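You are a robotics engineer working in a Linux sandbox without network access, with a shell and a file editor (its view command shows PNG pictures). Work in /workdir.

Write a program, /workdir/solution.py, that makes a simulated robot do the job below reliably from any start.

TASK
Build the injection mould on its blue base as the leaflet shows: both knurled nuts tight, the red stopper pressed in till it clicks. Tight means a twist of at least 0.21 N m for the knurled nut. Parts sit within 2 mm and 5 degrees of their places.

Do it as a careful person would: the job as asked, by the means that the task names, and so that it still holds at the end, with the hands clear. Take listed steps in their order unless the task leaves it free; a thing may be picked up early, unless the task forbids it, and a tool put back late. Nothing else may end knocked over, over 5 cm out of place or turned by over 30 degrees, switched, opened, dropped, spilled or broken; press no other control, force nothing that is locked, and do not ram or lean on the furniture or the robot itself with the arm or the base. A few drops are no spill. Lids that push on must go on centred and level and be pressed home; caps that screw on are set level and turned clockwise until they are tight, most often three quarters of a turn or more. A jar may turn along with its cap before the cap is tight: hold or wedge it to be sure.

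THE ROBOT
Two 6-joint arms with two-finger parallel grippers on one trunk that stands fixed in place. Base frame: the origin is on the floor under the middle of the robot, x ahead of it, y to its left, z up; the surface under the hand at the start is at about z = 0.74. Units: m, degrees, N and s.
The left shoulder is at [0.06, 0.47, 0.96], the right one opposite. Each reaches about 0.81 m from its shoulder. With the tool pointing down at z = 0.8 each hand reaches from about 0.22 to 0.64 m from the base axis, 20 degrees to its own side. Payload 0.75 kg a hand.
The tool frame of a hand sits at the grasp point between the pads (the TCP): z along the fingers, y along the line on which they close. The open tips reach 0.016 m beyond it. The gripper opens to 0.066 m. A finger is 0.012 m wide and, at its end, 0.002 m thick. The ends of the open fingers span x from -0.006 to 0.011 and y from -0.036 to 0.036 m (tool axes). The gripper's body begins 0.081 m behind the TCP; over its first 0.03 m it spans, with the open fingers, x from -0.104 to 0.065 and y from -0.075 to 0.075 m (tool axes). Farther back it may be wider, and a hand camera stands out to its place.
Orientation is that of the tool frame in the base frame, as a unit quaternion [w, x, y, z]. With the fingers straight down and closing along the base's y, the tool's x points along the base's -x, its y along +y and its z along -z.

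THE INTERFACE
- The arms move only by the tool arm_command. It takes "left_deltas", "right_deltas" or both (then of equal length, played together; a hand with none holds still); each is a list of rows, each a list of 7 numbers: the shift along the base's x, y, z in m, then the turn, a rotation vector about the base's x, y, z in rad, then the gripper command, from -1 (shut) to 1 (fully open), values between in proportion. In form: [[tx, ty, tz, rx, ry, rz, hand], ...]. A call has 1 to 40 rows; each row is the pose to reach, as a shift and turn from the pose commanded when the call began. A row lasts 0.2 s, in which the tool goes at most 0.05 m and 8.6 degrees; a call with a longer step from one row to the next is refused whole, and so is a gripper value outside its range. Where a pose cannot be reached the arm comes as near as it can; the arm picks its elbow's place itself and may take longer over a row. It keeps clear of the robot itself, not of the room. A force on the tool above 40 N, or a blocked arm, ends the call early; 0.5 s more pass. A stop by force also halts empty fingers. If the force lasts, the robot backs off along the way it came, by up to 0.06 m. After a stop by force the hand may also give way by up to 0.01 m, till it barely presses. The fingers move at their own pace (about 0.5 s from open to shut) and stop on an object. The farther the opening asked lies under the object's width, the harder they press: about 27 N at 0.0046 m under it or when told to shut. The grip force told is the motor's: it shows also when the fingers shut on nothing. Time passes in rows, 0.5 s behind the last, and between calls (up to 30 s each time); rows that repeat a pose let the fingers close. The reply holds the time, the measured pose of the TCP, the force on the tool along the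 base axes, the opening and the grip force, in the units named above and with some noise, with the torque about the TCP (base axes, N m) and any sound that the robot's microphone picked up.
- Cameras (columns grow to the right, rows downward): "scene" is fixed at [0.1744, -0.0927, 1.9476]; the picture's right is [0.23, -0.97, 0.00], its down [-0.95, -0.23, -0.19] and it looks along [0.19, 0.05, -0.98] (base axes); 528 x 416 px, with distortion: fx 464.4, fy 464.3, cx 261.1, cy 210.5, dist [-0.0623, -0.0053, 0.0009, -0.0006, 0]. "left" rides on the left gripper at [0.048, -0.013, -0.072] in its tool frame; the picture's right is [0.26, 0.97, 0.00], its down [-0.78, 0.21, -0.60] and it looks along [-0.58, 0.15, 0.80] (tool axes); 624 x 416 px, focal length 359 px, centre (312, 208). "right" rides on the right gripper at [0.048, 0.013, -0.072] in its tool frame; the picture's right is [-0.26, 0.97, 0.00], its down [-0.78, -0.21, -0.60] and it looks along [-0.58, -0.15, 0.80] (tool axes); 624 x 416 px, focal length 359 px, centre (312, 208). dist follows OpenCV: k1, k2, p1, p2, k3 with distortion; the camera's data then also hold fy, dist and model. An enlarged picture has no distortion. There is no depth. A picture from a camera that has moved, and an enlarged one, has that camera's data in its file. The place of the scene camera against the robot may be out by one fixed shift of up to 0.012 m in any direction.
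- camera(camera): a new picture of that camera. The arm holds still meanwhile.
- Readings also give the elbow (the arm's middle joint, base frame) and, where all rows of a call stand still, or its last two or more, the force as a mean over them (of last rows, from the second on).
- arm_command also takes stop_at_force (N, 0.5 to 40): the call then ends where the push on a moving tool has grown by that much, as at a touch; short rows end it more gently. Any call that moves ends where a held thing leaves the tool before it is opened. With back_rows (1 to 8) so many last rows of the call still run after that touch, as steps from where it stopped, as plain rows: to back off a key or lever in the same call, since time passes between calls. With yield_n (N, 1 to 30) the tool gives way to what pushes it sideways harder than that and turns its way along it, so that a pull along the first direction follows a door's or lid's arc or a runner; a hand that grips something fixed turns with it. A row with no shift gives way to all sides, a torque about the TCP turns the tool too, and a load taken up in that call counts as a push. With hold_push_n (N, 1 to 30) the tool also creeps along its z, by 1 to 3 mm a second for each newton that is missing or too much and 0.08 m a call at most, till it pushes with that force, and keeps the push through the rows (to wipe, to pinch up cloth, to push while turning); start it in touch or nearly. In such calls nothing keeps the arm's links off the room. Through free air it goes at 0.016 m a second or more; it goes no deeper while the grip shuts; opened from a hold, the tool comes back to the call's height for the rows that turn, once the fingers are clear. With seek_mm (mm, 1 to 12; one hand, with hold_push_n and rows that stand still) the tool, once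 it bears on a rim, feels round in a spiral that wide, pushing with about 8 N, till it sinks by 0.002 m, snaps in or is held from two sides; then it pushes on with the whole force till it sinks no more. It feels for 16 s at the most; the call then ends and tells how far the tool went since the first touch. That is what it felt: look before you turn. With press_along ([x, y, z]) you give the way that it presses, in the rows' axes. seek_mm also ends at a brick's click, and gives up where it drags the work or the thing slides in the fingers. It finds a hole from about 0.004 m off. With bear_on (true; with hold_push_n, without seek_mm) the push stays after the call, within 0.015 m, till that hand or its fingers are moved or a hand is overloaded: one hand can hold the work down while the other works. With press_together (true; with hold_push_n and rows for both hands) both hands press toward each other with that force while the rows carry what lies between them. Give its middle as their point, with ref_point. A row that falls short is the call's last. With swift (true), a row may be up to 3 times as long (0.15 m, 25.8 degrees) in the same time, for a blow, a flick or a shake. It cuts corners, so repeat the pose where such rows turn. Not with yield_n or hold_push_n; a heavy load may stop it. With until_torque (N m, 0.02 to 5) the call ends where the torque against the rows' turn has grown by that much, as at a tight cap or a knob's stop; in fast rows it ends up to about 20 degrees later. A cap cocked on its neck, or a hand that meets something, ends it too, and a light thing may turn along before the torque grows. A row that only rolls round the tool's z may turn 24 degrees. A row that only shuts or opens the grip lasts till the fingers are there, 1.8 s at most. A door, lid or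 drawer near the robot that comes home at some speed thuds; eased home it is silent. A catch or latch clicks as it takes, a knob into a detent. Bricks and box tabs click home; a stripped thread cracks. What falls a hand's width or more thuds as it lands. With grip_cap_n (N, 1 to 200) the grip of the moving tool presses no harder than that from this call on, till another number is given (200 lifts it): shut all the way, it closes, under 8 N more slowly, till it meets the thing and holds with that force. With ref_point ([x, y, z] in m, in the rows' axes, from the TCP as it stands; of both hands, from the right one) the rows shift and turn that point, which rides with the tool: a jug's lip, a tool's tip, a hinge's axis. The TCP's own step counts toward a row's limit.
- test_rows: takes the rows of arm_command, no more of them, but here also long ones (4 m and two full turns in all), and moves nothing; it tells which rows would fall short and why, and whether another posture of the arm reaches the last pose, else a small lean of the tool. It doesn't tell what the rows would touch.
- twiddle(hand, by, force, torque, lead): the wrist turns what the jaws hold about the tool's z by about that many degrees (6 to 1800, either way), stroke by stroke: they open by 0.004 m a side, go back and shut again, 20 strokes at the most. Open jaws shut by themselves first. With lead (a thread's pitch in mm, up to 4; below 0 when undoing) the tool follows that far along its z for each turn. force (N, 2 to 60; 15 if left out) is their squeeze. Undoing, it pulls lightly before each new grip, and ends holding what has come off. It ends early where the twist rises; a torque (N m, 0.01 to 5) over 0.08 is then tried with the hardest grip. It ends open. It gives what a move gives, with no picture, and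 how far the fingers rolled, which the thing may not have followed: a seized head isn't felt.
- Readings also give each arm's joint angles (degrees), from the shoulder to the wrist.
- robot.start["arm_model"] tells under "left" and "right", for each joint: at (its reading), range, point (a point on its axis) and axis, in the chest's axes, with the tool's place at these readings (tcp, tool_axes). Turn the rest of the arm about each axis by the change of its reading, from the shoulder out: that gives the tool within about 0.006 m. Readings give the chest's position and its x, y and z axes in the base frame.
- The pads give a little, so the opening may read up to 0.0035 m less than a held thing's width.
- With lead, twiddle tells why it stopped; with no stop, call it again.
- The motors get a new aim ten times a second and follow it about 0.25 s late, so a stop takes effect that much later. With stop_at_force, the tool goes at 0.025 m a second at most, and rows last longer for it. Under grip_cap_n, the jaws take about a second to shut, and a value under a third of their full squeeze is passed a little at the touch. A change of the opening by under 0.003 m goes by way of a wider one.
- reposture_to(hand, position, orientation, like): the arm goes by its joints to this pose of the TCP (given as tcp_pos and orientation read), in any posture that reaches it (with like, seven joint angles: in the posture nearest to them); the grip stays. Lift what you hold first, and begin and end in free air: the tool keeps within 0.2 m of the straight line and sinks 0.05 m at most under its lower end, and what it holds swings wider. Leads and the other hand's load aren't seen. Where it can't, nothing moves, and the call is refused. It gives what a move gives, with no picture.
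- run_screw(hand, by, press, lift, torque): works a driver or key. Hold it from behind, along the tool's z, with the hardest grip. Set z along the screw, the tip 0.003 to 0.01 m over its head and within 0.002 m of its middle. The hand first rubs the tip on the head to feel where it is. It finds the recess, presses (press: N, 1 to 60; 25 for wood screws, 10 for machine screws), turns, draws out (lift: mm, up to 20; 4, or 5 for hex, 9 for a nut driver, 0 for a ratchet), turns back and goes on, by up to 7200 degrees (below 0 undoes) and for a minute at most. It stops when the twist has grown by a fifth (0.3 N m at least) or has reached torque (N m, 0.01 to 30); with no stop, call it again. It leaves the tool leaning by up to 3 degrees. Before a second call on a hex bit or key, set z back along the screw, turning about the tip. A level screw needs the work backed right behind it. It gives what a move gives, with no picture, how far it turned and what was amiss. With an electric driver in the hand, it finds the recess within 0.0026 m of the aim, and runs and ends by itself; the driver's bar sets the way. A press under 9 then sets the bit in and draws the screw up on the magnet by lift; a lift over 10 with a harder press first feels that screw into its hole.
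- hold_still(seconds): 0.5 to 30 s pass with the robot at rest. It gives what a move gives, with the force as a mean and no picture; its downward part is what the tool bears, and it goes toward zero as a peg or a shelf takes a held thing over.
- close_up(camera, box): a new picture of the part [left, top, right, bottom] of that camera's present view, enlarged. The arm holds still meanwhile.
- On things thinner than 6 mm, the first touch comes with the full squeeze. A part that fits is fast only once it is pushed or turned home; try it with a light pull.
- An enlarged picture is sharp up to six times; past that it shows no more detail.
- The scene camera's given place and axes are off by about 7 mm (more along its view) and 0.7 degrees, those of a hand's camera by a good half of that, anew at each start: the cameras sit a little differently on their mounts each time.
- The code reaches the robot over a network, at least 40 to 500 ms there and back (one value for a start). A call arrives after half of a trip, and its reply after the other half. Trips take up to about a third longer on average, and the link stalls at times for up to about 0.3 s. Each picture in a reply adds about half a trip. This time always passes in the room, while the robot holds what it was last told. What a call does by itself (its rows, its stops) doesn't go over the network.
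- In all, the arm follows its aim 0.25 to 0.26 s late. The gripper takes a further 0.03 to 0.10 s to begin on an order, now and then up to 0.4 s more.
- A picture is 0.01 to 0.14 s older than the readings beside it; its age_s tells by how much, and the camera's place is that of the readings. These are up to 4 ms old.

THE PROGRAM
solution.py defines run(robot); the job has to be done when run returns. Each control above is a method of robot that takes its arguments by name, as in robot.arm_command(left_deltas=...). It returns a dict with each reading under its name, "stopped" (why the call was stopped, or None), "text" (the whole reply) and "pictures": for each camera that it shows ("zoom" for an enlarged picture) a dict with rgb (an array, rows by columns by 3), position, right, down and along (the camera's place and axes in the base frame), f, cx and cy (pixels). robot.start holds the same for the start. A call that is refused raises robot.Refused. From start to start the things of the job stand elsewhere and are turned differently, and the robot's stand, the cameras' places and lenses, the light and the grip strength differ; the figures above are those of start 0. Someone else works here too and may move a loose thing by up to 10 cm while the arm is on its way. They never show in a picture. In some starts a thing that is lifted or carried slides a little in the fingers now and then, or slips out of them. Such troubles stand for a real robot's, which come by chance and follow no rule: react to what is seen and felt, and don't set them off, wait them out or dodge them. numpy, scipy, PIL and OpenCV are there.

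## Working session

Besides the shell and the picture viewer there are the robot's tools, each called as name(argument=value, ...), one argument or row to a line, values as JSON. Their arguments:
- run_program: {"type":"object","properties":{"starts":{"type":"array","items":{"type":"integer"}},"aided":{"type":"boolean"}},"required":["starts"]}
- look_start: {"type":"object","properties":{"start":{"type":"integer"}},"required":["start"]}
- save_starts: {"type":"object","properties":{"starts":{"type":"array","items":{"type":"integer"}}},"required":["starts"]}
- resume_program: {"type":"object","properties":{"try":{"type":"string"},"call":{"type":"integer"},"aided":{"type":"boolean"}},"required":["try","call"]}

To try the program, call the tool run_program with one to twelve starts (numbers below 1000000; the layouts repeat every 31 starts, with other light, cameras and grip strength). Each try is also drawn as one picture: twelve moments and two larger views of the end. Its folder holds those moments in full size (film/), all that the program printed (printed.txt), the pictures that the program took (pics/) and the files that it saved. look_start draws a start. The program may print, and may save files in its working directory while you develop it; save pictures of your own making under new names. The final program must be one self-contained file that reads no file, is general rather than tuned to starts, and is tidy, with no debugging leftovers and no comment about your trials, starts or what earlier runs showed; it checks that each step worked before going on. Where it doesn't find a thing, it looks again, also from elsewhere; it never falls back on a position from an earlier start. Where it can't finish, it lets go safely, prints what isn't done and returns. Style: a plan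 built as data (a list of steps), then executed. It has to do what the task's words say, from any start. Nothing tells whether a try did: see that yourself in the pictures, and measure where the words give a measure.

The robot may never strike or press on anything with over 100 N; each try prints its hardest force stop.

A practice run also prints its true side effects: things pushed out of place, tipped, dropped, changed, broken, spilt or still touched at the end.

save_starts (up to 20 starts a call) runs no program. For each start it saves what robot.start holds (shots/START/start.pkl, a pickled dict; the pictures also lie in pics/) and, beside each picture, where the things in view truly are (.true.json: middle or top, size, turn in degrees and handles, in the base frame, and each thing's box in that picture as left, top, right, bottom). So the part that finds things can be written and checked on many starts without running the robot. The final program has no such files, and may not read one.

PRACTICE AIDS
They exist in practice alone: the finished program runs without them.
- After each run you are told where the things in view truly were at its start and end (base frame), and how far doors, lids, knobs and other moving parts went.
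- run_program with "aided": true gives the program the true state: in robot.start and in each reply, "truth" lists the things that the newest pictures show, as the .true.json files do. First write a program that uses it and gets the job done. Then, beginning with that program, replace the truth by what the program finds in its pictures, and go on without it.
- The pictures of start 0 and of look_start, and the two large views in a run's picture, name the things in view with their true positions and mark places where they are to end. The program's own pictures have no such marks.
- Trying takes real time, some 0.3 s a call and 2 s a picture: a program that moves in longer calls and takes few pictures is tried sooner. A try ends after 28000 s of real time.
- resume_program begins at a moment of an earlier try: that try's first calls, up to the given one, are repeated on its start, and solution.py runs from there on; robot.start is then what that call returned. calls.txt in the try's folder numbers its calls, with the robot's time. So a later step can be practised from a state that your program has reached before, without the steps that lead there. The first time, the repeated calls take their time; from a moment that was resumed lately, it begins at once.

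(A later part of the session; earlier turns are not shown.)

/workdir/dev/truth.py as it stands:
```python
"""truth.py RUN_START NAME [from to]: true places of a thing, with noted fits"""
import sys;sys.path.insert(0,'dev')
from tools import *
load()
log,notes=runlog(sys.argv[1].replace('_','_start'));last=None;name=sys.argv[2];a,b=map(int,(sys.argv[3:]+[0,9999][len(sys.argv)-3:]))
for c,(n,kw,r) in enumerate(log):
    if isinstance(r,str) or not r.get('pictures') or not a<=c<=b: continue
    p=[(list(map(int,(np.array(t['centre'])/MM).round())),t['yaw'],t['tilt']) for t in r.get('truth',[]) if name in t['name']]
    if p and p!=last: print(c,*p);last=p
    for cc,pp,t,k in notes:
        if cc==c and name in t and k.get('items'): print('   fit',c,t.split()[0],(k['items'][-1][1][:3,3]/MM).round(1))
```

```bash
cd /workdir; cat src/h_arm.py src/d_kin.py
```

```text
# ---------------------------------------------------------------- moving an arm

OPEN = 66 * MM
ROW = (47 * MM, 8.2 * DEG)  # how far the tool may shift and turn in one row


class Trouble(Exception):
    """A step did not go as planned."""


def hitch(reply):
    """Why a move did not get to its end, or None."""
    return reply["stopped"] or ("a pose was out of reach" if "out of reach" in reply.get("text", "") else None)


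class Arm:
    """Moves an arm along paths of joint readings, leading its soft joints by their droop and friction."""

    SPRINGS = np.array([43, 265, 227, 78, 37, 10.4])                 # N m for each radian that a joint lies off its aim
    FRICTION = np.array([0.32, 0.13, 0.44, 0.11, 0.08, 0.31]) * DEG  # how far a joint trails its aim
    BINDING = np.array([0, 0.108, 0, 0, 0, 0]) * DEG                 # and how much farther for each N m on it
    BORNE = np.array([0, 0.21, 0.41, 0, 0.7, 0])                     # the share of the links' weight that causes no droop

    def __init__(self, robot, hand):
        self.robot, self.hand, self.sight = robot, hand, Sight(robot.start, hand)
        self.linkage = self.sight.linkage
        self.rest = pose(hand_turn(0), self.linkage.shoulder + [0.2, 0, 0.07])
        self.partner, self.opening, self.heard = None, OPEN, ""
        self.held, self.grip, self.girth = None, None, None  # the kind of part in the hand, its pose in the tool's frame, its width
        self.read(robot.start)
        self.origin = self.tool[:3, 3]  # where the last move began
        self.spurned = []               # poses of the tool that did not work

    @property
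    def load(self):
        return self.held.mass if self.held else 0.0

    @property
    def tool(self):
        return self.sight.tool(self.q, self.load)

    @property
    def carried(self):
        return self.tool @ self.grip

    @property
    def cargo(self):
        """Points on the held part, in the tool's frame."""
        return carry(self.grip, self.held.points[::2]) if self.held else np.zeros((0, 3))

    def angles(self, tool):
        return self.sight.readings_for(tool, self.load)

    def read(self, reply, aim=None):
        """Takes in the reply to a move. One that was stopped leaves both arms adrift: their aims are only roughly known."""
        self.reply, self.q, self.width = reply, self.linkage.read(reply, self.hand), reply[self.hand + "_grip_width"]
        self.aim, self.adrift = (self.q, True) if aim is None or hitch(reply) else (aim, self.adrift)
        if aim is not None and hitch(reply):
            self.partner.read(reply)
        self.heard += "".join(line for line in reply.get("text", "").splitlines() if line.startswith("heard"))

    def balk(self, words):
        """The trouble to raise where the tool's present pose did not work; other poses are preferred from now on."""
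        self.spurned.append(self.tool)
        return Trouble(words)

    def reposture(self, q):
        """Goes there by the joints, after which the commanded pose is known."""
        tool, side = self.linkage.tool(q), self.linkage.side
        self.read(self.robot.reposture_to(
            hand=self.hand, position=tool[:3, 3].tolist(), orientation=np.roll(Rotation.from_matrix(tool[:3, :3]).as_quat(), 1).tolist(),
            like=np.insert(q * [side, 1, 1, side, 1, side] / DEG, 2, 0).tolist()))
        self.aim, self.adrift = q, False

    def lead(self, path):
        """The aims that make the joints pass through the readings of the path, and a last one to settle on."""
        aims = []
        for step, q in zip(np.diff([self.q, *path], axis=0).round(6), path):
            torques = self.linkage.torques(q, self.load) - self.BORNE * self.linkage.torques(q)
            aims.append(q + (self.FRICTION + self.BINDING * np.abs(torques)) * np.sign(step) - torques / self.SPRINGS)
        return aims + aims[-1:]

    def follow(self, path):
        self.origin = self.tool[:3, 3]
        drive({self: self.lead(path)})
        note("    follow", self.hand, len(path), "miss", (gap(self.linkage.tool(self.q), self.linkage.tool(path[-1]))[:3] / MM).round(1), (self.q - path[-1]) / DEG, "F", self.reply[self.hand + "_ft_force"], "w %.1f" % (self.width / MM), self.reply.get("heard", ""))
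        if self.has_lost():
            raise Trouble(f"the {self.held.name} slipped out of the fingers")

    def has_lost(self):
        return self.held is not None and self.width < max(0.5 * self.girth, self.girth - 6 * MM)

    def line(self, start, end):
        """The readings along the straight way between two poses."""
        return np.array([self.angles(nudge(start, share * gap(end, start))) for share in np.linspace(0, 1, 9)])

    def glide(self, goal, speed=0.5):
        """Goes straight to a pose. Sticky joints that need hardly move are left at rest, and the wrist makes up for them."""
        path = self.line(self.tool, goal)
        idle = np.abs(path - self.q).max(0) < np.array([0.13, 0.1, 0.4, 0, 0, 0.25]) * DEG
        weighted = np.sqrt(stiffness(0.1, 0.1, 0.3, 1, 1, 1)) @ self.linkage.jacobian(path[-1])
        path[:, ~idle] += (path - self.q)[:, idle] @ (np.linalg.pinv(weighted[:, ~idle]) @ weighted[:, idle]).T
        path[:, idle] = self.q[idle]
        self.follow(self.timed(path, speed))

    def bring(self, frame, speed=0.5):
        """Takes the held part straight to a pose."""
        self.glide(frame @ inv(self.grip), speed)

    def settle(self, goal, tolerance, reach=0.0):
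        """Aims at a pose again and again until the tool, and what is within reach of it, lies over its place."""
        for slack in np.linspace(1, 1.6, 14):
            self.glide(goal, 0.3)
            miss = gap(self.tool, goal)
            if norm(miss[:2]) + 0.7 * reach * abs(miss[5]) < slack * tolerance:
                break
        note("   settled", slack, miss / np.repeat([MM, DEG], 3))

    def rise(self, height):
        self.glide(shift(height * Z) @ self.tool)
        self.moor()

    def moor(self):
        if self.adrift:
            self.reposture(self.lead([self.q])[0])

    def timed(self, path, speed=1.0):
        """Spreads rows along a path so that the tool starts and stops gently."""
        tools = [self.linkage.tool(q) for q in path]
        steps = np.array([gap(a, b) for a, b in zip(tools[1:], tools)])
        efforts = np.max([np.linalg.norm(steps[:, :3], axis=1) / ((0.03 if self.held else 0.036) * speed),
                          np.linalg.norm(steps[:, 3:], axis=1) / (7 * DEG * speed), np.abs(np.diff(path, axis=0))[:, :3].max(1) / (7 * DEG)], 0)
        passed = np.r_[0, np.cumsum(efforts + 1e-6)]
        for count in itertools.count(1):
            rows = np.arange(count)
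            paces = np.minimum(np.minimum(0.3 * (rows + 1), 0.06 * (count - rows) ** 2), 1)
            if paces.sum() >= passed[-1]:
                return list(np.transpose([np.interp(np.cumsum(paces) / paces.sum(), passed / passed[-1], joint) for joint in np.transpose(path)]))

    def bear_down(self, force):
        """Presses straight down with about that force (N) on what the tool rests on."""
        give = self.linkage.jacobian(self.q).T @ [0, 0, -force, 0, 0, 0] / self.SPRINGS
        self.follow([self.q + share * give for share in np.linspace(0, 1, 3 + int(force / 2))[1:]])

    def roll(self, angle, **limit):
        """Turns the last joint alone to that reading; tells whether it was stopped on the way."""
        axis, way = self.linkage.tool(self.aim)[:3, 2], angle - self.aim[5]
        rows = [self.row(np.r_[0, 0, 0, turn * axis]) for turn in np.linspace(0, way, int(abs(way) / (23 * DEG)) + 2)[1:]]
        self.read(self.robot.arm_command(**{self.hand + "_deltas": rows}, **limit), np.r_[self.aim[:5], angle])
        note("    roll %d" % (angle / DEG), "at %.1f" % (self.q[5] / DEG), self.reply[self.hand + "_moment"], self.reply[self.hand + "_ft_force"], "w %.1f" % (self.width / MM), self.tool[:3, 3] / MM, self.reply["stopped"], self.heard)
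        return bool(self.reply["stopped"])

    def tighten(self, enough):
        """Turns what the fingers hold clockwise until it bears enough torque, they slip, or the stroke ends; gives the torque borne."""
        torques, borne = [0], 0
        for _ in range(24):
            self.roll(self.aim[5] + (3 if borne > enough / 2 else 6) * DEG)
            torques.append(self.reply[self.hand + "_moment"][2])
            borne = max(borne, np.mean(torques[-2:]))
            if borne > enough or np.mean(torques[-2:]) < borne - 0.1:
                break
        self.roll(self.q[5])
        return borne

    def row(self, way):
        return [*way.round(7).tolist(), float(2 * self.opening / OPEN - 1)]

    def set_jaws(self, opening):
        if self.opening != min(opening, OPEN):
            self.opening = min(opening, OPEN)
            drive({self: [self.aim]})

    def shoot(self, box=None):
        if box is None:
            return Shot(self.robot.camera(camera=self.hand)["pictures"][self.hand], self.q, self.width)
        return Shot(self.robot.close_up(camera=self.hand, box=[int(edge) for edge in box])["pictures"]["zoom"], self.q, self.width)

    def look(self, box=None):
        return self.sight.view(self.shoot(box), self.load)


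def both_arms(robot):
    left, right = Arm(robot, "left"), Arm(robot, "right")
    left.partner, right.partner = right, left
    return [left, right]


def drive(aims):
    """Plays equally many aims of one arm or both, in as many calls as it takes."""
    arms, moments = list(aims), []
    for before, after in itertools.pairwise(np.array([[arm.aim for arm in arms], *zip(*aims.values())])):
        steps = np.array([gap(arm.linkage.tool(b), arm.linkage.tool(a)) for arm, a, b in zip(arms, before, after)])
        rows = int((np.linalg.norm(steps.reshape(-1, 2, 3), axis=2) / ROW).max()) + 1
        moments += list(np.linspace(before, after, rows + 1)[1:])
    while moments:
        ways = np.array([[gap(arm.linkage.tool(aim), arm.linkage.tool(arm.aim)) for arm, aim in zip(arms, moment)] for moment in moments[:40]])
        count = np.argmax(np.r_[np.linalg.norm(ways[..., 3:], axis=2).max(1) > 150 * DEG, True])
        reply = arms[0].robot.arm_command(**{arm.hand + "_deltas": [arm.row(way) for way in ways[:count, k]] for k, arm in enumerate(arms)})
        for arm, aim in zip(arms, moments[count - 1]):
            arm.read(reply, aim)
        if hitch(reply):
            raise arms[0].balk("the arm was stopped: " + hitch(reply))
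        moments = moments[count:]


# ---------------------------------------------------------------- the arm's geometry

DOWN = np.diag([-1.0, 1.0, -1.0])
TIP = np.array([2.5, 0, 16]) * MM  # the point between the fingertips in the tool's frame

# Cross sections of a finger from its tip backward: z, least and greatest x, inner and outer y (mm, tool axes).
FINGER = np.array([(16, -2.6, 7.5, 0, 2.1), (-30, -22, 17.5, 4, 22), (-40, -27, 26, 5, 26), (-54, -29, 26, 6, 29)])

# The robot's own trunk and the feet of its arms, with a margin.
TRUNK = Shape().block(356, 1400, 843).rod(240, 843, 920, places=[(60, -470), (60, 470)])


def finger_section(row, width, side):
    z, back, front, inner, outer = row
    return np.array([(x, side * (width / 2 / MM + y), z) for x, y in ((back, inner), (front, inner), (front, outer), (back, outer))])


def finger_solids(width):
    shape = Shape()
    for side, k in itertools.product((-1, 1), (slice(0, 2), slice(1, 4))):
        shape.hull(np.vstack([finger_section(row, width, side) for row in FINGER[k]]))
    return shape


def finger_edges(width):
    shape = Shape()
    for side in (-1, 1):
        tip = np.array([2.5, side * width / 2 / MM, 16])
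        near, far = tip + [4.93, side * 2.05, 0], tip - 4.93 * X
        shape.line(near, near + [10.65, side * 20.7, -50], X, -X).line(far, far + [-17.05, side * 4.65, -50], X, -X)
        shape.line(tip + 4.93 * X, far, X, -X)
    return shape


def hand_turn(yaw, lean=0.0):
    """Fingers down, the camera behind them as seen along yaw; a positive lean swings the tips forward."""
    return rot(Z * yaw) @ rot(-Y * lean) @ DOWN


class Linkage:
    """An arm with a waist, a shoulder, an elbow and a ball wrist, and how far it truly lies off its readings."""

    SPREADS = np.r_[[4 * DEG] * 6, [0.5 * DEG] * 3]  # joint offsets; give of shoulder, elbow and wrist per N m

    def __init__(self, model, chest):
        points, axes, at = np.array(model["point"]) + chest, np.array(model["axis"]), np.array(model["at"]) * DEG
        self.side = np.sign(axes[0, 2])
        self.shoulder = points[1]
        self.upper, self.fore = norm(points[3] - points[1]), norm(points[5] - points[3])
        self.hand = norm(np.array(model["tcp"]) + chest - points[5])
        self.crook = np.arctan2((points[3] - points[1]) @ towards(self.side * at[0]), points[3, 2] - points[1, 2]) - at[1]
        self.limits = np.delete(np.array(model["range"]), 2, 0) * DEG
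        self.errors = np.zeros(9)

    def chain(self, q):
        """The tool's pose, and a point on and the direction of each joint's axis."""
        waist = rot(Z * q[0])
        elbow = self.shoulder + self.upper * waist @ [np.sin(q[1] + self.crook), 0, np.cos(q[1] + self.crook)]
        fore = waist @ rot(Y * (q[1] + q[2])) @ rot(Z * q[3])
        wrist = elbow + self.fore * fore[:, 2]
        tool = fore @ rot(Y * q[4]) @ rot(Z * q[5])
        return (pose(tool, wrist + self.hand * tool[:, 2]),
                np.array([self.shoulder, self.shoulder, elbow, wrist, wrist, wrist]),
                np.array([Z, waist[:, 1], waist[:, 1], fore[:, 2], fore[:, 1], tool[:, 2]]))

    def tool(self, q):
        return self.chain(q)[0]

    def jacobian(self, q, point=None):
        tool, points, axes = self.chain(q)
        return np.vstack([np.cross(axes, (tool[:3, 3] if point is None else point) - points).T, axes.T])

    def slack(self, tools):
        """How much farther the arm could stretch at these poses."""
        return self.upper + self.fore - np.linalg.norm(tools[..., :3, 3] - self.hand * tools[..., :3, 2] - self.shoulder, axis=-1)

    def angles(self, tools):
        """The joint angles, elbow up and wrist bent forward, for one pose or an array of them, or for as near as the arm reaches."""
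        x, y, z = np.moveaxis(tools[..., :3, 3] - self.hand * tools[..., :3, 2] - self.shoulder, -1, 0)
        bend = np.arccos(np.clip((x * x + y * y + z * z - self.upper ** 2 - self.fore ** 2) / (2 * self.upper * self.fore), -1, 0.965))
        lift = np.arctan2(np.hypot(x, y), z) - np.arctan2(self.fore * np.sin(bend), self.upper + self.fore * np.cos(bend))
        waist = np.arctan2(y, x)
        c, s, cp, sp = (f(a)[..., None] for a in (waist, lift + bend) for f in (np.cos, np.sin))
        out, left, up = c * tools[..., 0, :3] + s * tools[..., 1, :3], c * tools[..., 1, :3] - s * tools[..., 0, :3], tools[..., 2, :3]
        under, ahead = cp * out - sp * up, sp * out + cp * up
        return np.stack([waist, lift - self.crook, bend + self.crook, np.arctan2(left[..., 2], under[..., 2]),
                         np.arccos(np.clip(ahead[..., 2], -1, 1)), np.arctan2(ahead[..., 1], -ahead[..., 0])], -1)

    def torques(self, q, load=0.0):
        """What the weight of the links and of a load (kg) puts on each joint."""
        tool, points, axes = self.chain(q)
        masses = ((0.8, (points[1] + points[2]) / 2, 2), (0.75, (points[2] + points[3]) / 2, 3),
                  (0.8, carry(tool, [-0.02, 0, -0.115]), 6), (load, tool[:3, 3], 6))
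        levers = np.c_[axes[:, 1], -axes[:, 0]]
        return 9.8 * sum(mass * ((centre - points)[:, :2] * levers).sum(1) * (np.arange(6) < joints) for mass, centre, joints in masses)

    def bent(self, q, load=0.0):
        """How far each joint truly is from its reading."""
        return self.errors[:6] + self.errors[[6, 6, 7, 8, 8, 8]] * self.torques(q, load)

    def read(self, reply, hand):
        """The joint angles that agree best with both the joint and the pose readings."""
        q = np.delete(reply[hand + "_joint angles"], 2) * DEG * [self.side, 1, 1, self.side, 1, self.side]
        tool = pose(Rotation.from_quat(np.roll(reply[hand + "_orientation"], -1)).as_matrix(), reply[hand + "_tcp_pos"])
        weighted = self.jacobian(q).T @ stiffness(0.08, 0.08, 0.08, 0.05, 0.05, 0.05)
        return q + np.linalg.solve(weighted @ self.jacobian(q) + np.eye(6) / (0.03 * DEG) ** 2, weighted @ gap(tool, self.tool(q)))
```

```bash
cd /workdir; cat src/f_calib.py src/j_scene.py src/k_steps.py src/e_parts.py; cat dev/mk.sh dev/n.sh dev/resume.py dev/x9.py
```

```text
# ---------------------------------------------------------------- calibration

Shot = namedtuple("Shot", "picture q width")


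class Sight:
    """Where an arm's tool and camera truly are at given joint readings."""

    def __init__(self, start, hand):
        self.linkage = Linkage(start["arm_model"][hand], start["chest position"])
        self.mount = inv(self.linkage.tool(self.linkage.read(start, hand))) @ camera_frame(start["pictures"][hand])
        self.backdrop = None  # the table's colour in this camera, and the trays

    def tool(self, q, load=0.0):
        return self.linkage.tool(q + self.linkage.bent(q, load))

    def readings_for(self, tool, load=0.0):
        true = self.linkage.angles(tool)
        return true - self.linkage.bent(true - self.linkage.errors[:6], load)

    def view(self, shot, load=0.0):
        return View(shot.picture, self.tool(shot.q, load) @ self.mount, finger_solids(shot.width), self.mount, self.backdrop)

    def find_fingers(self, shots):
        """Places the camera on the hand by the outline of the open fingers."""
        edges, prior = finger_edges(shots[0].width), stiffness(6, 6, 6, 0.35, 0.35, 0.35)
        brightest = np.max([shot.picture["rgb"] for shot in shots], 0)
        backdrop = View(dict(shots[0].picture, rgb=np.clip(brightest, 70, 130)), self.mount)
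        guesses = [shift(depth * MM * self.mount[:3, 2]) for depth in range(-16, 17, 4)]
        rough = max((locate(edges, guess, backdrop, prior, 0.015) for guess in guesses), key=lambda f: f.score)
        found = fit(edges, rough.frame, [View(shot.picture, self.mount) for shot in shots], prior, np.eye(4), reaches=(5, 3, 3))
        self.mount = inv(found.frame) @ self.mount
        return found.score > 0.6


def tray_and_table_rays(view, count=120):
    """Rays in the camera's frame through some pixels of tray green, and through some of plain light grey."""
    tone = np.log(cv2.blur(view.tone, (7, 7)))
    green = tone[..., 1] - (tone[..., 0] + tone[..., 2]) / 2
    tray = (tone[..., 1] - tone[..., 0] > 0.18) & (tone[..., 1] - tone[..., 2] > 0.04)
    plain = (np.abs(green) < 0.07) & (tone[..., 1] > np.log(115)) & (cv2.morphologyEx(tone[..., 1], cv2.MORPH_GRADIENT, np.ones((25, 25))) < 0.1)
    found = [np.argwhere(mask & (view.free > 0))[:, ::-1] for mask in (tray, plain)]
    return [view.rays(pixels[::max(199, len(pixels) // count)]) @ view.frame[:3, :3] for pixels in found]


Bench = namedtuple("Bench", "frame trays pins")


def calibrate(sights, shots):
    """Finds the bench, and the errors of both arms, from their pictures of the trays. Gives None if it cannot."""
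    if not all([sight.find_fingers(own) for sight, own in zip(sights, shots)]):
        return None
    taken = [(sight, shot) for sight, own in zip(sights, shots) for shot in own]
    mounts = [sight.mount for sight in sights]
    spreads = np.r_[0.2, 0.2, 2 * DEG, 2 * MM, 2 * MM, 0.2 * DEG, np.tile(np.r_[Linkage.SPREADS, [0.4 * MM] * 3, [0.2 * DEG] * 3], 2)]

    def adopt(values):
        """Takes the values on; gives the poses of the bench and both trays, and of each picture's camera."""
        values = values * spreads
        for sight, mount, own in zip(sights, mounts, values[6:].reshape(2, -1)):
            sight.linkage.errors, sight.mount = own[:9], pose(rot(own[12:]), own[9:12]) @ mount
        return ([pose(rot(Z * yaw), (0.5 + x, y, TABLE)) for x, y, yaw in values[:3] + np.outer((0, 1, -1), values[3:6])],
                [sight.tool(shot.q) @ sight.mount for sight, shot in taken])

    def colour_misfit(values):
        frames, cameras = adopt(values)
        misfit = [values]
        for camera, rays in zip(inv(frames[0]) @ cameras, samples):
            for way, own in zip((1, -1), rays):
                own = own @ camera[:3, :3].T
                off = way * off_trays(camera[:3, 3] + own * (TRAY[2] * MM - camera[2, 3]) / np.minimum(own[:, 2:], -0.1))
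                misfit.append(np.sqrt(np.log1p((np.maximum(off, 0) / scale) ** 2)))
        return np.concatenate(misfit)

    def edge_misfit(values):
        frames, cameras = adopt(values)
        misfit = [values]
        for picture, tray, seen, weights in sightings:
            off = weights @ gap(inv(cameras[picture]) @ frames[1 + tray] @ seen, np.eye(4))
            misfit.append(off / (1 + off @ off / 30) ** 0.4)
        return np.concatenate(misfit)

    samples = [tray_and_table_rays(sight.view(shot)) for sight, shot in taken]
    values = np.zeros(len(spreads))
    for scale in (0.05, 0.012, 0.004):
        values = least_squares(colour_misfit, values, max_nfev=12).x
    for reaches in ((16, 10, 6, 4, 3), (8, 5, 3)):
        frames = adopt(values)[0]
        sightings = [(picture, tray, *seen) for picture, (sight, shot) in enumerate(taken) for tray in (0, 1)
                     if (seen := camera_by(TRAYS[tray], frames[1 + tray], sight.view(shot), reaches))]
        values = least_squares(edge_misfit, values, max_nfev=15).x
    misfit = np.linalg.norm(edge_misfit(values)[len(values):].reshape(-1, 6), axis=1)
    note("calibration", (values * spreads)[:6] / np.tile([MM, MM, DEG], 2), *[s.linkage.errors / DEG for s in sights], misfit.round(0))
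    agreeing = [taken[sighting[0]][0] for sighting, off in zip(sightings, misfit) if off < 4]
    if min(agreeing.count(sight) for sight in sights) < 5:
        return None
    bench, left, right = adopt(values)[0]
    trays = Shape().join(TRAYS[0], left).join(TRAYS[1], right)
    for sight, own in zip(sights, shots):
        sight.backdrop = table_colour([sight.view(shot) for shot in own], bench), trays
    return Bench(bench, trays, carry(left, np.c_[PIN_SOCKETS, [TRAY[2]] * 2] * MM))


def camera_by(shape, frame, view, reaches):
    """The camera's pose against a shape as the picture shows it, and weights for a misfit in its own axes."""
    found = fit(shape, frame, [view], stiffness(8, 8, 8, 2, 2, 2), reaches=reaches)
    if found.score < 0.45 or found.support < 30:
        return None
    turn = view.frame[:3, :3]
    change = np.block([[turn, skew(view.eye - found.frame[:3, 3]) @ turn], [np.zeros((3, 3)), turn]])
    spread = np.linalg.inv(change.T @ found.information @ change + 1e-3 * np.eye(6)) + np.linalg.inv(stiffness(0.4, 0.4, 0.4, 0.08, 0.08, 0.08))
    return inv(found.frame) @ view.frame, np.linalg.cholesky(np.linalg.inv(spread)).T


def anchored(view, bench):
    """The view, its camera set right by what it shows of the trays."""
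    around = shift(view.eye)
    found = fit(Shape().join(bench.trays, inv(around)), around, [view], stiffness(1, 1, 1, 0.2, 0.2, 0.2), reaches=(8, 4, 3))
    if found.score > 0.45 and found.support > 30:
        view.frame = around @ inv(found.frame) @ view.frame
    return view


def table_colour(views, bench):
    samples = []
    for view in views:
        pixels = np.argwhere(view.free[::8, ::8] > 0)[:, ::-1] * 8
        points = carry(inv(bench), view.on_level(pixels, TABLE))
        bare = pixels[on_table(points, 0.01) & (off_trays(points) > 0.01) & (points[:, 0] < 0.21)]
        samples.append(view.tone[bare[:, 1], bare[:, 0]])
    return np.median(np.vstack(samples), 0)


def find_leaflet(views, bench):
    guesses = [bench @ shift((0.23, y, 0)) for y in np.arange(-0.11, 0.09, 0.02)]
    return max((fit(LEAFLET, guess, views, stiffness(15, 15, 0.5, 0.1, 0.5, 3), reaches=(16, 8, 4)) for guess in guesses),
               key=lambda f: f.score).frame


# ---------------------------------------------------------------- what is known of the bench

class Part:
    """A loose part. One that was seen only just now is recognised again more readily."""

    def __init__(self, kind, frame, fresh=False):
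        self.kind, self.frame, self.fresh = kind, frame, fresh


class Scene:
    """The fixed things, the mould as far as it is built, the loose parts, and those that are missing."""

    def __init__(self, bench, leaflet):
        self.bench, self.floors = bench, [(bench.trays.blocks(), np.eye(4))]
        self.fixtures = [(bench.trays.pegs(), np.eye(4)), (LEAFLET, leaflet)]
        self.base, self.placed = None, False  # the pose of the mould's base, and whether it stands within easy reach
        self.fitted = []                      # the seats that are filled
        self.loose = [Part(PIN, PIN.resting(np.eye(3), place)) for place in bench.pins]
        self.missing = [Part(kind, None) for kind in KINDS + TWINS if kind is not PIN]
        self.decoys = [carry(leaflet, y * Y) for y in np.linspace(-0.21, 0.21, 19)]  # places where a part only seems to be

    def mould(self):
        shape = Shape().join(BASE.shape, np.eye(4))
        for seat in self.fitted:
            shape.join(seat.kind.shape, seat.frame)
        return shape

    def standing(self):
        """The base's pose, set flat on the table."""
        return BASE.resting(level(self.base)[:3, :3], np.r_[self.base[:2, 3], TABLE])

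    def target(self, seat):
        return level(self.base @ seat.frame)

    def parts(self, but=None):
        """The kind and the pose of each part whose place is known."""
        built = [(BASE, np.eye(4))] + [(seat.kind, seat.frame) for seat in self.fitted]
        return ([(kind, self.base @ frame) for kind, frame in built if not self.lacks(BASE)]
                + [(part.kind, part.frame) for part in self.loose if part is not but])

    def things(self, but=None):
        return self.fixtures + [(kind.shape, frame) for kind, frame in self.parts(but)]

    def relief(self, but=None, also=()):
        return Relief(self.floors + self.things(but) + [(TRUNK, np.eye(4)), *also])

    def seat(self, part, seat):
        self.loose.remove(part)
        self.fitted.append(seat)

    def unseat(self, seat):
        """Counts a fitted part as loose again, and gives it."""
        self.fitted.remove(seat)
        self.loose.append(Part(seat.kind, self.target(seat), True))
        return self.loose[-1]

    def seats_of(self, kind):
        return [seat for seat in self.fitted if seat.kind is kind]

    def lacks(self, kind):
        return any(part.kind is kind for part in self.missing)

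    def lose(self, part):
        self.loose = [other for other in self.loose if other is not part]
        self.missing.append(part)
        self.decoys += [part.frame[:3, 3]] * part.fresh

    def search(self, views, parts, least=LIKELY):
        """Takes up those of the missing parts that the views show, also on other parts; gives the doubtful ones."""
        paints, doubtful = {part.kind.paint for part in parts}, []
        floors = [(kind.shape.blocks(), frame) for kind, frame in self.parts() if not kind.round and kind.paint not in paints]
        others = [(kind.shape if kind.round or kind.paint in paints else kind.shape.pegs(), frame) for kind, frame in self.parts()]
        known = self.fixtures + [(shape, frame) for shape, frame in others if shape.solids()]
        search = Search(views, self.bench.frame, self.floors + floors, known, self.decoys)
        for kind, frame, merit in search.find([part.kind for part in parts], least):
            note("found", kind.name, frame[:3, 3] / MM, "tilt %d" % (angle_between(frame[:3, 2], Z) / DEG), merit, **(dict(view=views[-1].frame, items=[(kind.name, frame)]) if len(parts) < 3 else {}))
            part = next(part for part in parts if part.kind is kind and part in self.missing)
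            self.missing.remove(part)
            if kind is BASE:
                self.base, self.placed = BASE.like(frame, frame if self.base is None else self.base), False
            else:
                part.frame, part.fresh = frame, len(parts) < 4
                self.loose.append(part)
                doubtful += [part] * bool(merit < SURE)
        return doubtful

    def lane(self, site):
        """The floor that the base sweeps on its way to a site, with a margin, as a tall thing."""
        corners = np.array([(x, y, z) for x, y in pair(0.104, 0.064) for z in (-0.06, -0.04)])
        return Shape().hull(np.vstack([carry(frame, corners) for frame in (self.base, site)]) / MM), np.eye(4)

    def in_lane(self, site):
        planes = self.lane(site)[0].hulls[0][1]
        planes = planes[np.abs(planes[:, 2]) < 0.5]
        return [part for part in self.loose if (carry(part.frame, part.kind.points) @ planes[:, :3].T + planes[:, 3]).max(1).min() < 0]

    def site_cost(self, arms, site):
        """How awkward it is to build at a site: the plates that go deep and both nuts need an upright hand."""
        total = 0
        for x, z, favoured, weight in ((0, 0.1, 0, 3), (-0.058, 0.145, 1, 1), (0.058, 0.145, 1, 1)):
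            tool = pose(DOWN, np.r_[carry(site, x * X)[:2], TABLE + z])
            total += weight * min(0.015 / max(arm.linkage.slack(tool) - 0.004, 1e-4) + 0.7 * (k != favoured) for k, arm in enumerate(arms))
        return total

    def best_site(self, arms):
        """Where between the trays the mould is best built; None if it does well where it stands."""
        base, corners, sites = self.standing(), np.array([(x, y, 0) for x, y in pair(0.09, 0.05)]), []
        for x, y, yaw in itertools.product(np.arange(-0.145, 0.02, 0.012), np.arange(-0.03, 0.031, 0.01), (-102, -96, -90, -84, -78)):
            local = pose(rot(Z * yaw * DEG), (x, y, base[2, 3] - TABLE))
            if off_trays(carry(local, corners)).min() > 0.009 and on_table(carry(local, corners), 0.012).all():
                sites.append(BASE.like(self.bench.frame @ local, base))
        options = [(self.site_cost(arms, site) + 0.3 + 0.15 * len(self.in_lane(site)) + norm(gap(site, base)), site)
                   for site in sorted(sites, key=lambda site: self.site_cost(arms, site))[:60]]
        return min([(self.site_cost(arms, base), None)] + options, key=lambda option: option[0])[1]


class Seat(namedtuple("Seat", "kind x z gates")):
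    """Where a part belongs (mm along the mould, and of its underside over the table), and the heights at
    which it has to slip over or into something on its way down."""

    @property
    def frame(self):
        return self.kind.resting(np.eye(3), np.array([self.x * MM, 0, self.z * MM + BASE.points[:, 2].min()]))

    def stations(self, base):
        """The seat, and places just over it from which a part that is well guided slides home by itself."""
        return [Station(shift(Z * short * MM) @ base @ self.frame @ self.kind.flips, (self.gates[0] + 8 - self.z - short) * MM, 0.4 * short,
                        (3 if self.kind is NUT else 62) * DEG)
                for short in (0, 3, 6, 9) if short <= max(0, self.gates[-1] - self.z - 15)]


# ---------------------------------------------------------------- the parts

class Kind:
    """A kind of part. Its frame lies in its middle, with x along the mould and z up; a fingertip fits into its hooks."""

    def __init__(self, name, paint, shape, reversible=False, hooks=()):
        self.name, self.paint, self.reversible, self.hooks, self.round = name, paint, reversible, hooks, not shape.hulls
        heights = shape.edges[:, 2]
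        self.shape = Shape().join(shape, shift(-Z * (heights.min() + heights.max()) / 2))
        self.points = self.shape.skin()
        self.size = np.ptp(self.points, axis=0)
        self.plate, self.mass = self.size[0] > 0.08, 2600 * self.size.prod()
        self.spins = np.array([pose(rot(Z * angle * DEG)) for angle in range(0, 360, 15 if self.round else 180)])
        self.flips = np.array([np.eye(4), pose(rot(np.pi * X))][:1 + reversible])

    def like(self, frame, other):
        """Of the poses in which the part looks as it does at frame, the one nearest to the other pose."""
        frames = (frame @ self.flips[:, None] @ self.spins).reshape(-1, 4, 4)
        frame = frames[(frames[:, :3, :3] * other[:3, :3]).sum((1, 2)).argmax()]
        return pose(rot(swing(other[:3, 2], frame[:3, 2])) @ other[:3, :3], frame[:3, 3]) if self.round else frame

    def resting(self, turn, place):
        """The pose with that turn in which the part's lowest point is level with the place."""
        return pose(turn, place - Z * (self.points @ turn[2]).min())


def tube(outer, inner, height, chamfer, inner_chamfer):
    return Shape().rod(outer, 0, height, (chamfer, chamfer)).holes(MIDDLE, inner, height, 0, inner_chamfer)


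MIDDLE = pair(0)
PILLAR = 12 * MM
BASE = Kind("mould base", "blue", Shape().block(178.6, 99.3, 15.8, (0, 0, 1.8)).rod(12, 18, 105, (None, None), pair(58))
            .rod(7.95, 109, 126, (None, 1.1), pair(58)).rod(6, 18, 60, (None, 1), pair(34))
            .rod(6, 18, 27, (None, 1), pair(58, 19)).hull([(x, y, z) for x, y in pair(87, 47) for z in (0, 2)]))
SPACER = Kind("spacer block", "black", Shape().block(26, 55.9, 42.8).holes(MIDDLE, 13.4, 42.8, 0).holes(pair(0, 19), 7.3, 42.8, 0), True)
EJECTOR = Kind("ejector plate", "red", Shape().block(86, 49.9, 10).holes(pair(34), 7.3, 10, 0).holes(pair(17), 13.4, 10))
PIN = Kind("ejector pin", "steel", Shape().rod(11.8, 0, 4, (0.6, 0)).rod(6, 4, 63, (None, 1)))
PIN_LIE = 92.8 * DEG  # how far a pin is tipped when it lies on its head and its point
PIN_HEAD = Shape().rod(11.8, -31.5, -27.5)
RETAINER = Kind("retainer plate", "yellow", Shape().block(86, 50, 9).holes(pair(34) + pair(17), 6.9, 9, 0), True)
SPRING = Kind("return spring", "green", Shape().rod(13.55, 0.8, 22.2).holes(MIDDLE, 8.5, 22.2, 0.8), True)
CORE = Kind("core plate", "steel", Shape().block(142, 56, 16).holes(pair(58), 12.6, 16, 0).holes(pair(17), 22.6, 16)
            .holes(pair(17), 7, None, 0), hooks=(-17, 17))
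INSERT = Kind("core insert", "orange", tube(22.05, 7.1, 18, 1.2, 1), True)
CAVITY = Kind("cavity plate", "steel", Shape().block(142, 56, 20).holes(pair(58), 18.6, 20, 0).holes(MIDDLE, 10.7, 20)
              .holes(pair(17), 23, None, 0), hooks=(-58, 58))
BUSH = Kind("guide bush", "yellow", tube(17.55, 13.3, 31, 0.9, 0), True)
TOP = Kind("top plate", "blue", Shape().block(142, 56, 12).holes(pair(58), 19, 12, 0).holes(MIDDLE, 11, 12, 0), True, (-58, 58))
NUT = Kind("knurled nut", "steel", tube(27.8, 8.6, 14, 1, 0.6), True)
SPRUE = Kind("sprue bush", "steel", Shape().rod(9.6, 0, 18.5, (1, None)).rod(24, 18.5, 32, (0, 1)).holes(MIDDLE, 5.4, 32, None, 1))
RING = Kind("locating ring", "black", tube(44, 24.8, 10, 1, 1), True)
STOPPER = Kind("dust stopper", "red", Shape().rod(5, 0, 7.2, (0.8, None)).rod(15.6, 7.2, 20, (0.9, 0.9)))
KINDS = (BASE, CORE, CAVITY, TOP, EJECTOR, RETAINER, SPACER, RING, INSERT, BUSH, STOPPER, SPRING, NUT, SPRUE, PIN)
TWINS = (SPACER, INSERT, BUSH, SPRING, NUT, PIN)
#!/bin/bash
# usage: dev/mk.sh [extra files]  -> solution.py with recorder
cd /workdir; cat src/*.py "$@" dev/rec.py > solution.py; python3 dev/lint.py solution.py && wc -l solution.py
#!/bin/bash
# n.sh RUN_START [grep -v pattern]
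d=/workdir/runs/${1/_/_start}; cat $d/printed.txt | tail -5; grep -v -E "${2:-follow|found|calibration}" $d/notes.txt | tr -s ' ' | sed 's/\[ /[/g; s/ \]/]/g' | cut -c1-170
"""resume.py RUN_START CALL -> /tmp/state.py : the last state noted at or before that call; Fitter(robot) then starts from it"""
import sys,pickle
log,notes=pickle.load(open('runs/'+sys.argv[1].replace('_','_start')+'/log.pkl','rb'))
c,p,t,kw=[n for n in notes if n[3].get('state') and n[0]<=int(sys.argv[2])][-1];print('state at call',c,t)
st={k:v for k,v in log[0][2].items() if k not in('truth','text')}
open('/tmp/state.py','w').write(f'''

_STATE={kw['state']!r}
_START={pickle.dumps(st)!r}
_init=Watcher.__init__
def _resumed(f,robot):
    import pickle
    now,S=robot.start,pickle.loads(_STATE);robot.start=pickle.loads(_START);K={{k.name:k for k in KINDS}}
    for p in robot.start['pictures'].values(): p['rgb']=np.zeros((416,624,3),np.uint8)
    _init(f,robot);f.arms=both_arms(robot)
    now=robot.hold_still(seconds=0.5)
    frame,hulls,rods,pins=S['bench'];f.scene=s=Scene(Bench(frame,Shape(hulls,rods),pins),S['leaflet'])
    for a,(e,m,b,adrift,opening,aim,q,w) in zip(f.arms,S['arms']):
        a.linkage.errors,a.sight.mount,a.sight.backdrop,a.opening=e,m,(b,s.bench.trays),opening;a.read(now)
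    s.base,s.placed=S['base'],S['placed']
    s.fitted=[k for n,x,*_ in S['fitted'] for k in _seats() if (k.kind.name,k.x)==(n,x)]
    s.loose,s.missing=([Part(K[n],*r) for n,*r in S[k]] for k in('loose','missing'))
Watcher.__init__=_resumed
''')


_full=run
_line_up=Fitter.line_up
_drops=[]
def _dropping(f,job):
    if job.seat.kind in _drops:
        _drops.remove(job.seat.kind);arm=job.arm
        path=way_to(arm,job.at(job.seat.gates[0]+22)@inv(arm.grip),f.scene.relief());arm.follow(path[:int(len(path)*(.3+.2*len(_drops)))]);arm.set_jaws(arm.girth+.02);arm.set_jaws(0)
    return _line_up(f,job)
Fitter.line_up=_dropping
_sd=Fitter.screw_down
_undo=[]
def _measuring(f,arm,middle):
    r=_sd(f,arm,middle)
    if _undo:
        _undo.pop();note('UNDO')
        arm.set_jaws(.038);arm.roll(0);arm.settle(pose(hand_turn(heading(-arm.tool[:3, 0])), middle) @ shift(-TIP * [1, 0, 0.75]), MM);arm.set_jaws(0)
        a0=arm.q[5]
        for a in [1,2,3,4,5,7,10,14,18,24,30]: arm.roll(a0-a*DEG)
        r=_sd(f,arm,middle)
    return r
Fitter.screw_down=_measuring
def run(robot):
    if _layout(robot)==1: _drops.extend([PIN,PIN]);_undo.append(1)
    _full(robot)
```

```bash
cd /workdir; dev/n.sh 024_1 'follow|found|calibration|vantage' | awk '/lay the cavity/{f=1} f' | head -90; python3 dev/truth.py 024_1 "cavity plate" 399 520 | tail -40
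```

```text
 768.3 c368 p93 STEP lay the cavity plate on the core plate 1
 768.3 c368 p93 route cavity plate [0, 1] 3.88 right lean 1 0 slack 198 43 roll -56 -30 tip [0. 0. -7.5] checked 2 2
 778.1 c371 p94 confirm cavity plate 0.82 [-1.84 -0.48 -0.57 0.16 -0.72 0.13]
 780.3 c372 p94 settled 1.00 [-0.78 -1.22 -0.56 0.03 0.09 -0.25]
 784.1 c374 p94 gripped cavity plate 56.10 of 56.00 21.90
 789.5 c376 p95 grip cavity plate 0.79 [0.35 0.14 0.73 0.31 -0.08 0.03]
 789.5 c377 p96 mould 0.48 78.01 [2.3 2.88 2.61 0.42 0.24 0.2]
 797.4 c380 p96 sunk 119 [-0.68 -1.02 117.83] OK
 802.1 c382 p96 sunk 80 [-0.63 -0.58 79.75] OK
 803.8 c383 p96 sunk 73.80 [-0.4 -0.63 77.05] OK
 805.3 c385 p97 grip cavity plate 0.80 [-0.03 -0.02 0.06 -0.03 -0.74 0.09]
 805.3 c386 p98 mould 0.56 23.15 [-0.63 0.31 -0.04 -0. -0.13 0.29]
 817.3 c395 p98 settled 1.37 [-0.31 -0.05 -0.36 0.22 0.41 -0.07]
 817.3 c395 p98 hover [-0.38 -0.02 79.68]
 822.6 c399 p99 mould 0.67 52.25 [-1.4 -3.24 0.49 -0.08 0.18 -0.19]
 822.6 c399 p99 seated cavity plate 0.74 [1.12 0.15 0.25 -0.26 -0.13 0.17]
 822.6 c399 p99 TROUBLE Trouble('the cavity plate does not sit right')
 822.6 c399 p99 STEP lay the cavity plate on the core plate 2
 822.6 c399 p99 route cavity plate [0, 1] 3.79 left lean 0 0 slack 60 59 roll 30 30 tip [0. 0. -7.5] checked 2 2
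 833.1 c402 p100 confirm cavity plate 0.64 [-0.29 1.24 -1.87 -0.08 0.12 -0.1]
 833.1 c403 p101 mould 0.68 37.81 [-0.39 1.2 -0.9 -0.07 -0.02 -0.2]
 835.5 c404 p101 settled 1.00 [0.05 0.41 -0.94 -0.16 -0.38 -0.05]
 839.1 c406 p101 gripped cavity plate 55.90 of 56.00 21.70
 839.1 c407 p102 grip cavity plate 0.80 [-0.33 -0.27 -0.29 0.02 -0.18 0.03]
 840.8 c408 p102 sunk 73.80 [-0.1 -0.58 74.3] OK
 842.3 c410 p103 grip cavity plate 0.81 [0.02 -0.02 -0.05 0.06 0.52 -0.06]
 842.3 c411 p104 mould 0.61 12.29 [-0.63 -0.14 -0. 0.01 -0.03 -0.1]
 860.0 c425 p104 settled 1.60 [0.49 -0.77 0.96 -0.33 -0.02 0.12]
 860.0 c425 p104 hover [0.49 -0.82 78.24]
 865.0 c429 p105 mould 0.67 48.47 [0.59 -0.34 -0.59 -0.01 -0.02 0.18]
 865.0 c429 p105 seated cavity plate 0.76 [-2.15 -0.83 0.05 0.22 -0.09 -0.15]
 865.0 c429 p105 TROUBLE Trouble('the cavity plate does not sit right')
 865.0 c429 p105 STEP lay the cavity plate on the core plate 3
 865.0 c429 p105 route cavity plate [0, 1] 3.80 left lean 0 0 slack 57 60 roll 31 31 tip [0. 0. -7.5] checked 2 2
 867.8 c431 p106 confirm cavity plate 0.63 [-0.07 -0.05 -0.52 -0.13 -0.09 -0.01]
 867.8 c432 p107 mould 0.65 36.03 [-0.02 0.46 -0.69 -0.1 -0.03 -0.03]
 870.2 c433 p107 settled 1.00 [0.24 -0.35 -0.46 -0.29 0.08 0.12]
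 874.0 c435 p107 gripped cavity plate 55.90 of 56.00 22.10
 874.0 c436 p108 grip cavity plate 0.79 [-0.23 -0.31 -0.69 -0.36 0.02 0.14]
 875.5 c437 p108 sunk 73.80 [0.49 -0.68 74.96] OK
 877.0 c439 p109 grip cavity plate 0.79 [-0.01 -0. -0. 0.02 0.1 -0.]
 877.0 c440 p110 mould 0.58 10.99 [-0.51 -0.14 -0. 0.01 -0.02 -0.08]
 887.6 c448 p110 settled 1.32 [0.39 -0.1 -1.46 -0.05 -0.18 -0.07]
 887.6 c448 p110 hover [0.42 -0.11 76.5]
 892.7 c452 p111 mould 0.62 50.69 [0.75 -0.1 -0.26 -0.05 0.02 -0.02]
 892.7 c452 p111 seated cavity plate 0.76 [-2.05 -0.74 -0.46 0.2 -0.09 -0.05]
 892.7 c452 p111 TROUBLE Trouble('the cavity plate does not sit right')
 892.7 c452 p111 STEP lay the cavity plate on the core plate 4
 892.7 c452 p111 route cavity plate [0, 1] 3.80 left lean 0 0 slack 58 60 roll 31 31 tip [0. 0. -7.5] checked 2 2
 895.4 c454 p112 confirm cavity plate 0.63 [-0.09 0.24 -0.37 -0.11 -0.07 0.06]
 895.4 c455 p113 mould 0.63 34.58 [0.08 0.28 0.64 0.17 -0.04 -0.03]
 897.9 c456 p113 settled 1.00 [-0.16 -0.37 -0.47 0. 0.09 0.12]
 901.0 c458 p113 gripped cavity plate 55.90 of 56.00 21.80
 901.0 c459 p114 grip cavity plate 0.80 [-0.3 -0.29 -0.54 -0.08 0.03 0.08]
 902.5 c460 p114 sunk 73.80 [0.45 -0.45 73.57] OK
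 904.0 c462 p115 grip cavity plate 0.81 [-0.02 -0.01 0.01 0.01 0.13 -0.01]
 904.0 c463 p116 mould 0.66 17.18 [-0.61 -0.18 -0.03 0.01 -0.05 -0.15]
 910.8 c468 p116 settled 1.18 [0.16 -0.15 -0.89 0.06 -0.11 -0.2]
 910.8 c468 p116 hover [0.18 -0.14 75.69]
 915.8 c472 p117 mould 0.68 49.66 [0.41 -0.22 -0.38 -0.09 0.01 0.17]
 915.8 c472 p117 seated cavity plate 0.77 [-2.16 -0.64 -0.23 0.07 -0.12 -0.4]
 915.8 c472 p117 TROUBLE Trouble('the cavity plate does not sit right')
 915.8 c472 p117 STEP lay the cavity plate on the core plate 5
 915.8 c472 p117 route cavity plate [0, 1] 3.80 left lean 0 0 slack 58 60 roll 31 31 tip [0. 0. -7.5] checked 2 2
 918.6 c474 p118 confirm cavity plate 0.63 [0.12 0.17 -0.44 -0.1 -0.04 0.]
 918.6 c475 p119 mould 0.66 36.41 [0.33 0.06 0.53 0.2 -0.09 -0.03]
 921.1 c476 p119 settled 1.00 [-0.43 -0.17 -0.96 0.14 0.07 0.18]
 924.7 c478 p119 gripped cavity plate 55.90 of 56.00 22.10
 924.7 c479 p120 grip cavity plate 0.82 [-0.35 -0.3 -0.47 0.04 0.01 0.08]
 926.2 c480 p120 sunk 73.80 [0.4 -0.71 73.71] OK
 927.7 c482 p121 grip cavity plate 0.81 [-0. 0. 0.01 -0.03 0. -0.]
 927.7 c483 p122 mould 0.63 15.19 [-0.62 -0.13 0.01 0. -0.01 -0.08]
 933.3 c487 p122 settled 1.14 [0.09 -0.39 -0.87 0.17 0.02 -0.]
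 933.3 c487 p122 hover [0.09 -0.36 75.85]
 938.2 c491 p123 mould 0.67 47.75 [0.37 0.09 -0.42 -0.05 -0.02 0.19]
 938.2 c491 p123 seated cavity plate 0.76 [-2.41 -0.74 -0.13 0.15 -0.06 -0.21]
 938.2 c491 p123 TROUBLE Trouble('the cavity plate does not sit right')
 938.2 c491 p123 STEP lay the cavity plate on the core plate 6
 938.2 c491 p123 route cavity plate [0, 1] 3.80 left lean 0 0 slack 58 60 roll 31 31 tip [0. 0. -7.5] checked 2 2
 941.0 c493 p124 confirm cavity plate 0.63 [-0.22 -0.02 -0.72 -0.08 -0.01 -0.01]
 941.0 c494 p125 mould 0.65 35.84 [0.05 0.22 0.5 0.18 -0.08 -0.13]
 943.5 c495 p125 settled 1.00 [-0.33 -0.04 0.27 -0.42 -0.22 -0.12]
 947.7 c497 p125 gripped cavity plate 55.90 of 56.00 21.90
 947.7 c498 p126 grip cavity plate 0.79 [0.39 -0.29 -0.45 -0.1 0.02 -0.24]
 949.2 c499 p126 sunk 73.80 [0.63 -0.75 73.79] OK
 950.7 c501 p127 grip cavity plate 0.77 [0.01 -0.01 -0.02 -0. 0.1 -0.]
 950.7 c502 p128 mould 0.46 6.90 [-0.54 -0.13 -0. 0. -0.02 -0.09]
 952.5 c503 p128 settled 1.00 [0.3 0. 0.46 0.1 -0.16 -0.]
 952.5 c503 p128 hover [0.32 0.02 77.26]
 957.5 c507 p129 mould 0.69 44.56 [0.68 0.23 0.08 -0.03 -0. 0.1]
410 ([344, 3, 830], -89.0, 0)
   fit 410 grip [338.9  10.6 826.6]
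429 ([344, 3, 827], -90.0, 0)
   fit 429 seated [340.    8.4 826.3]
   fit 431 confirm [339.9   8.3 825.7]
436 ([343, 3, 827], -89.0, 0)
   fit 436 grip [338.6  10.  823.4]
439 ([344, 4, 830], -90.0, 0)
   fit 439 grip [338.9  11.7 827.1]
440 ([344, 4, 831], -90.0, 0)
452 ([344, 3, 827], -90.0, 0)
   fit 452 seated [340.2   8.7 826.1]
   fit 454 confirm [340.1   9.  825.7]
459 ([343, 3, 827], -89.0, 0)
   fit 459 grip [338.7  10.7 823.3]
462 ([344, 3, 831], -90.0, 0)
   fit 462 grip [339.2  10.5 828. ]
463 ([344, 3, 832], -90.0, 0)
472 ([344, 3, 827], -90.0, 0)
   fit 472 seated [339.9   8.5 826.2]
   fit 474 confirm [340.1   8.7 825.8]
479 ([343, 3, 827], -90.0, 0)
   fit 479 grip [338.5  10.6 823.3]
482 ([344, 4, 829], -90.0, 0)
   fit 482 grip [339.3  11.  826. ]
483 ([344, 4, 830], -90.0, 0)
491 ([344, 3, 827], -90.0, 0)
   fit 491 seated [340.1   8.2 826.3]
   fit 493 confirm [339.9   8.2 825.5]
498 ([343, 3, 827], -90.0, 0)
   fit 498 grip [338.5  10.4 823.3]
501 ([344, 4, 830], -90.0, 0)
   fit 501 grip [338.9  11.6 826.6]
507 ([344, 3, 827], -90.0, 0)
   fit 507 seated [340.3   8.5 826.3]
   fit 509 confirm [340.    8.6 825.6]
514 ([343, 3, 827], -90.0, 0)
   fit 514 grip [338.7  10.3 823.4]
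517 ([343, 4, 829], -90.0, 0)
   fit 517 grip [338.6  11.7 826. ]
```

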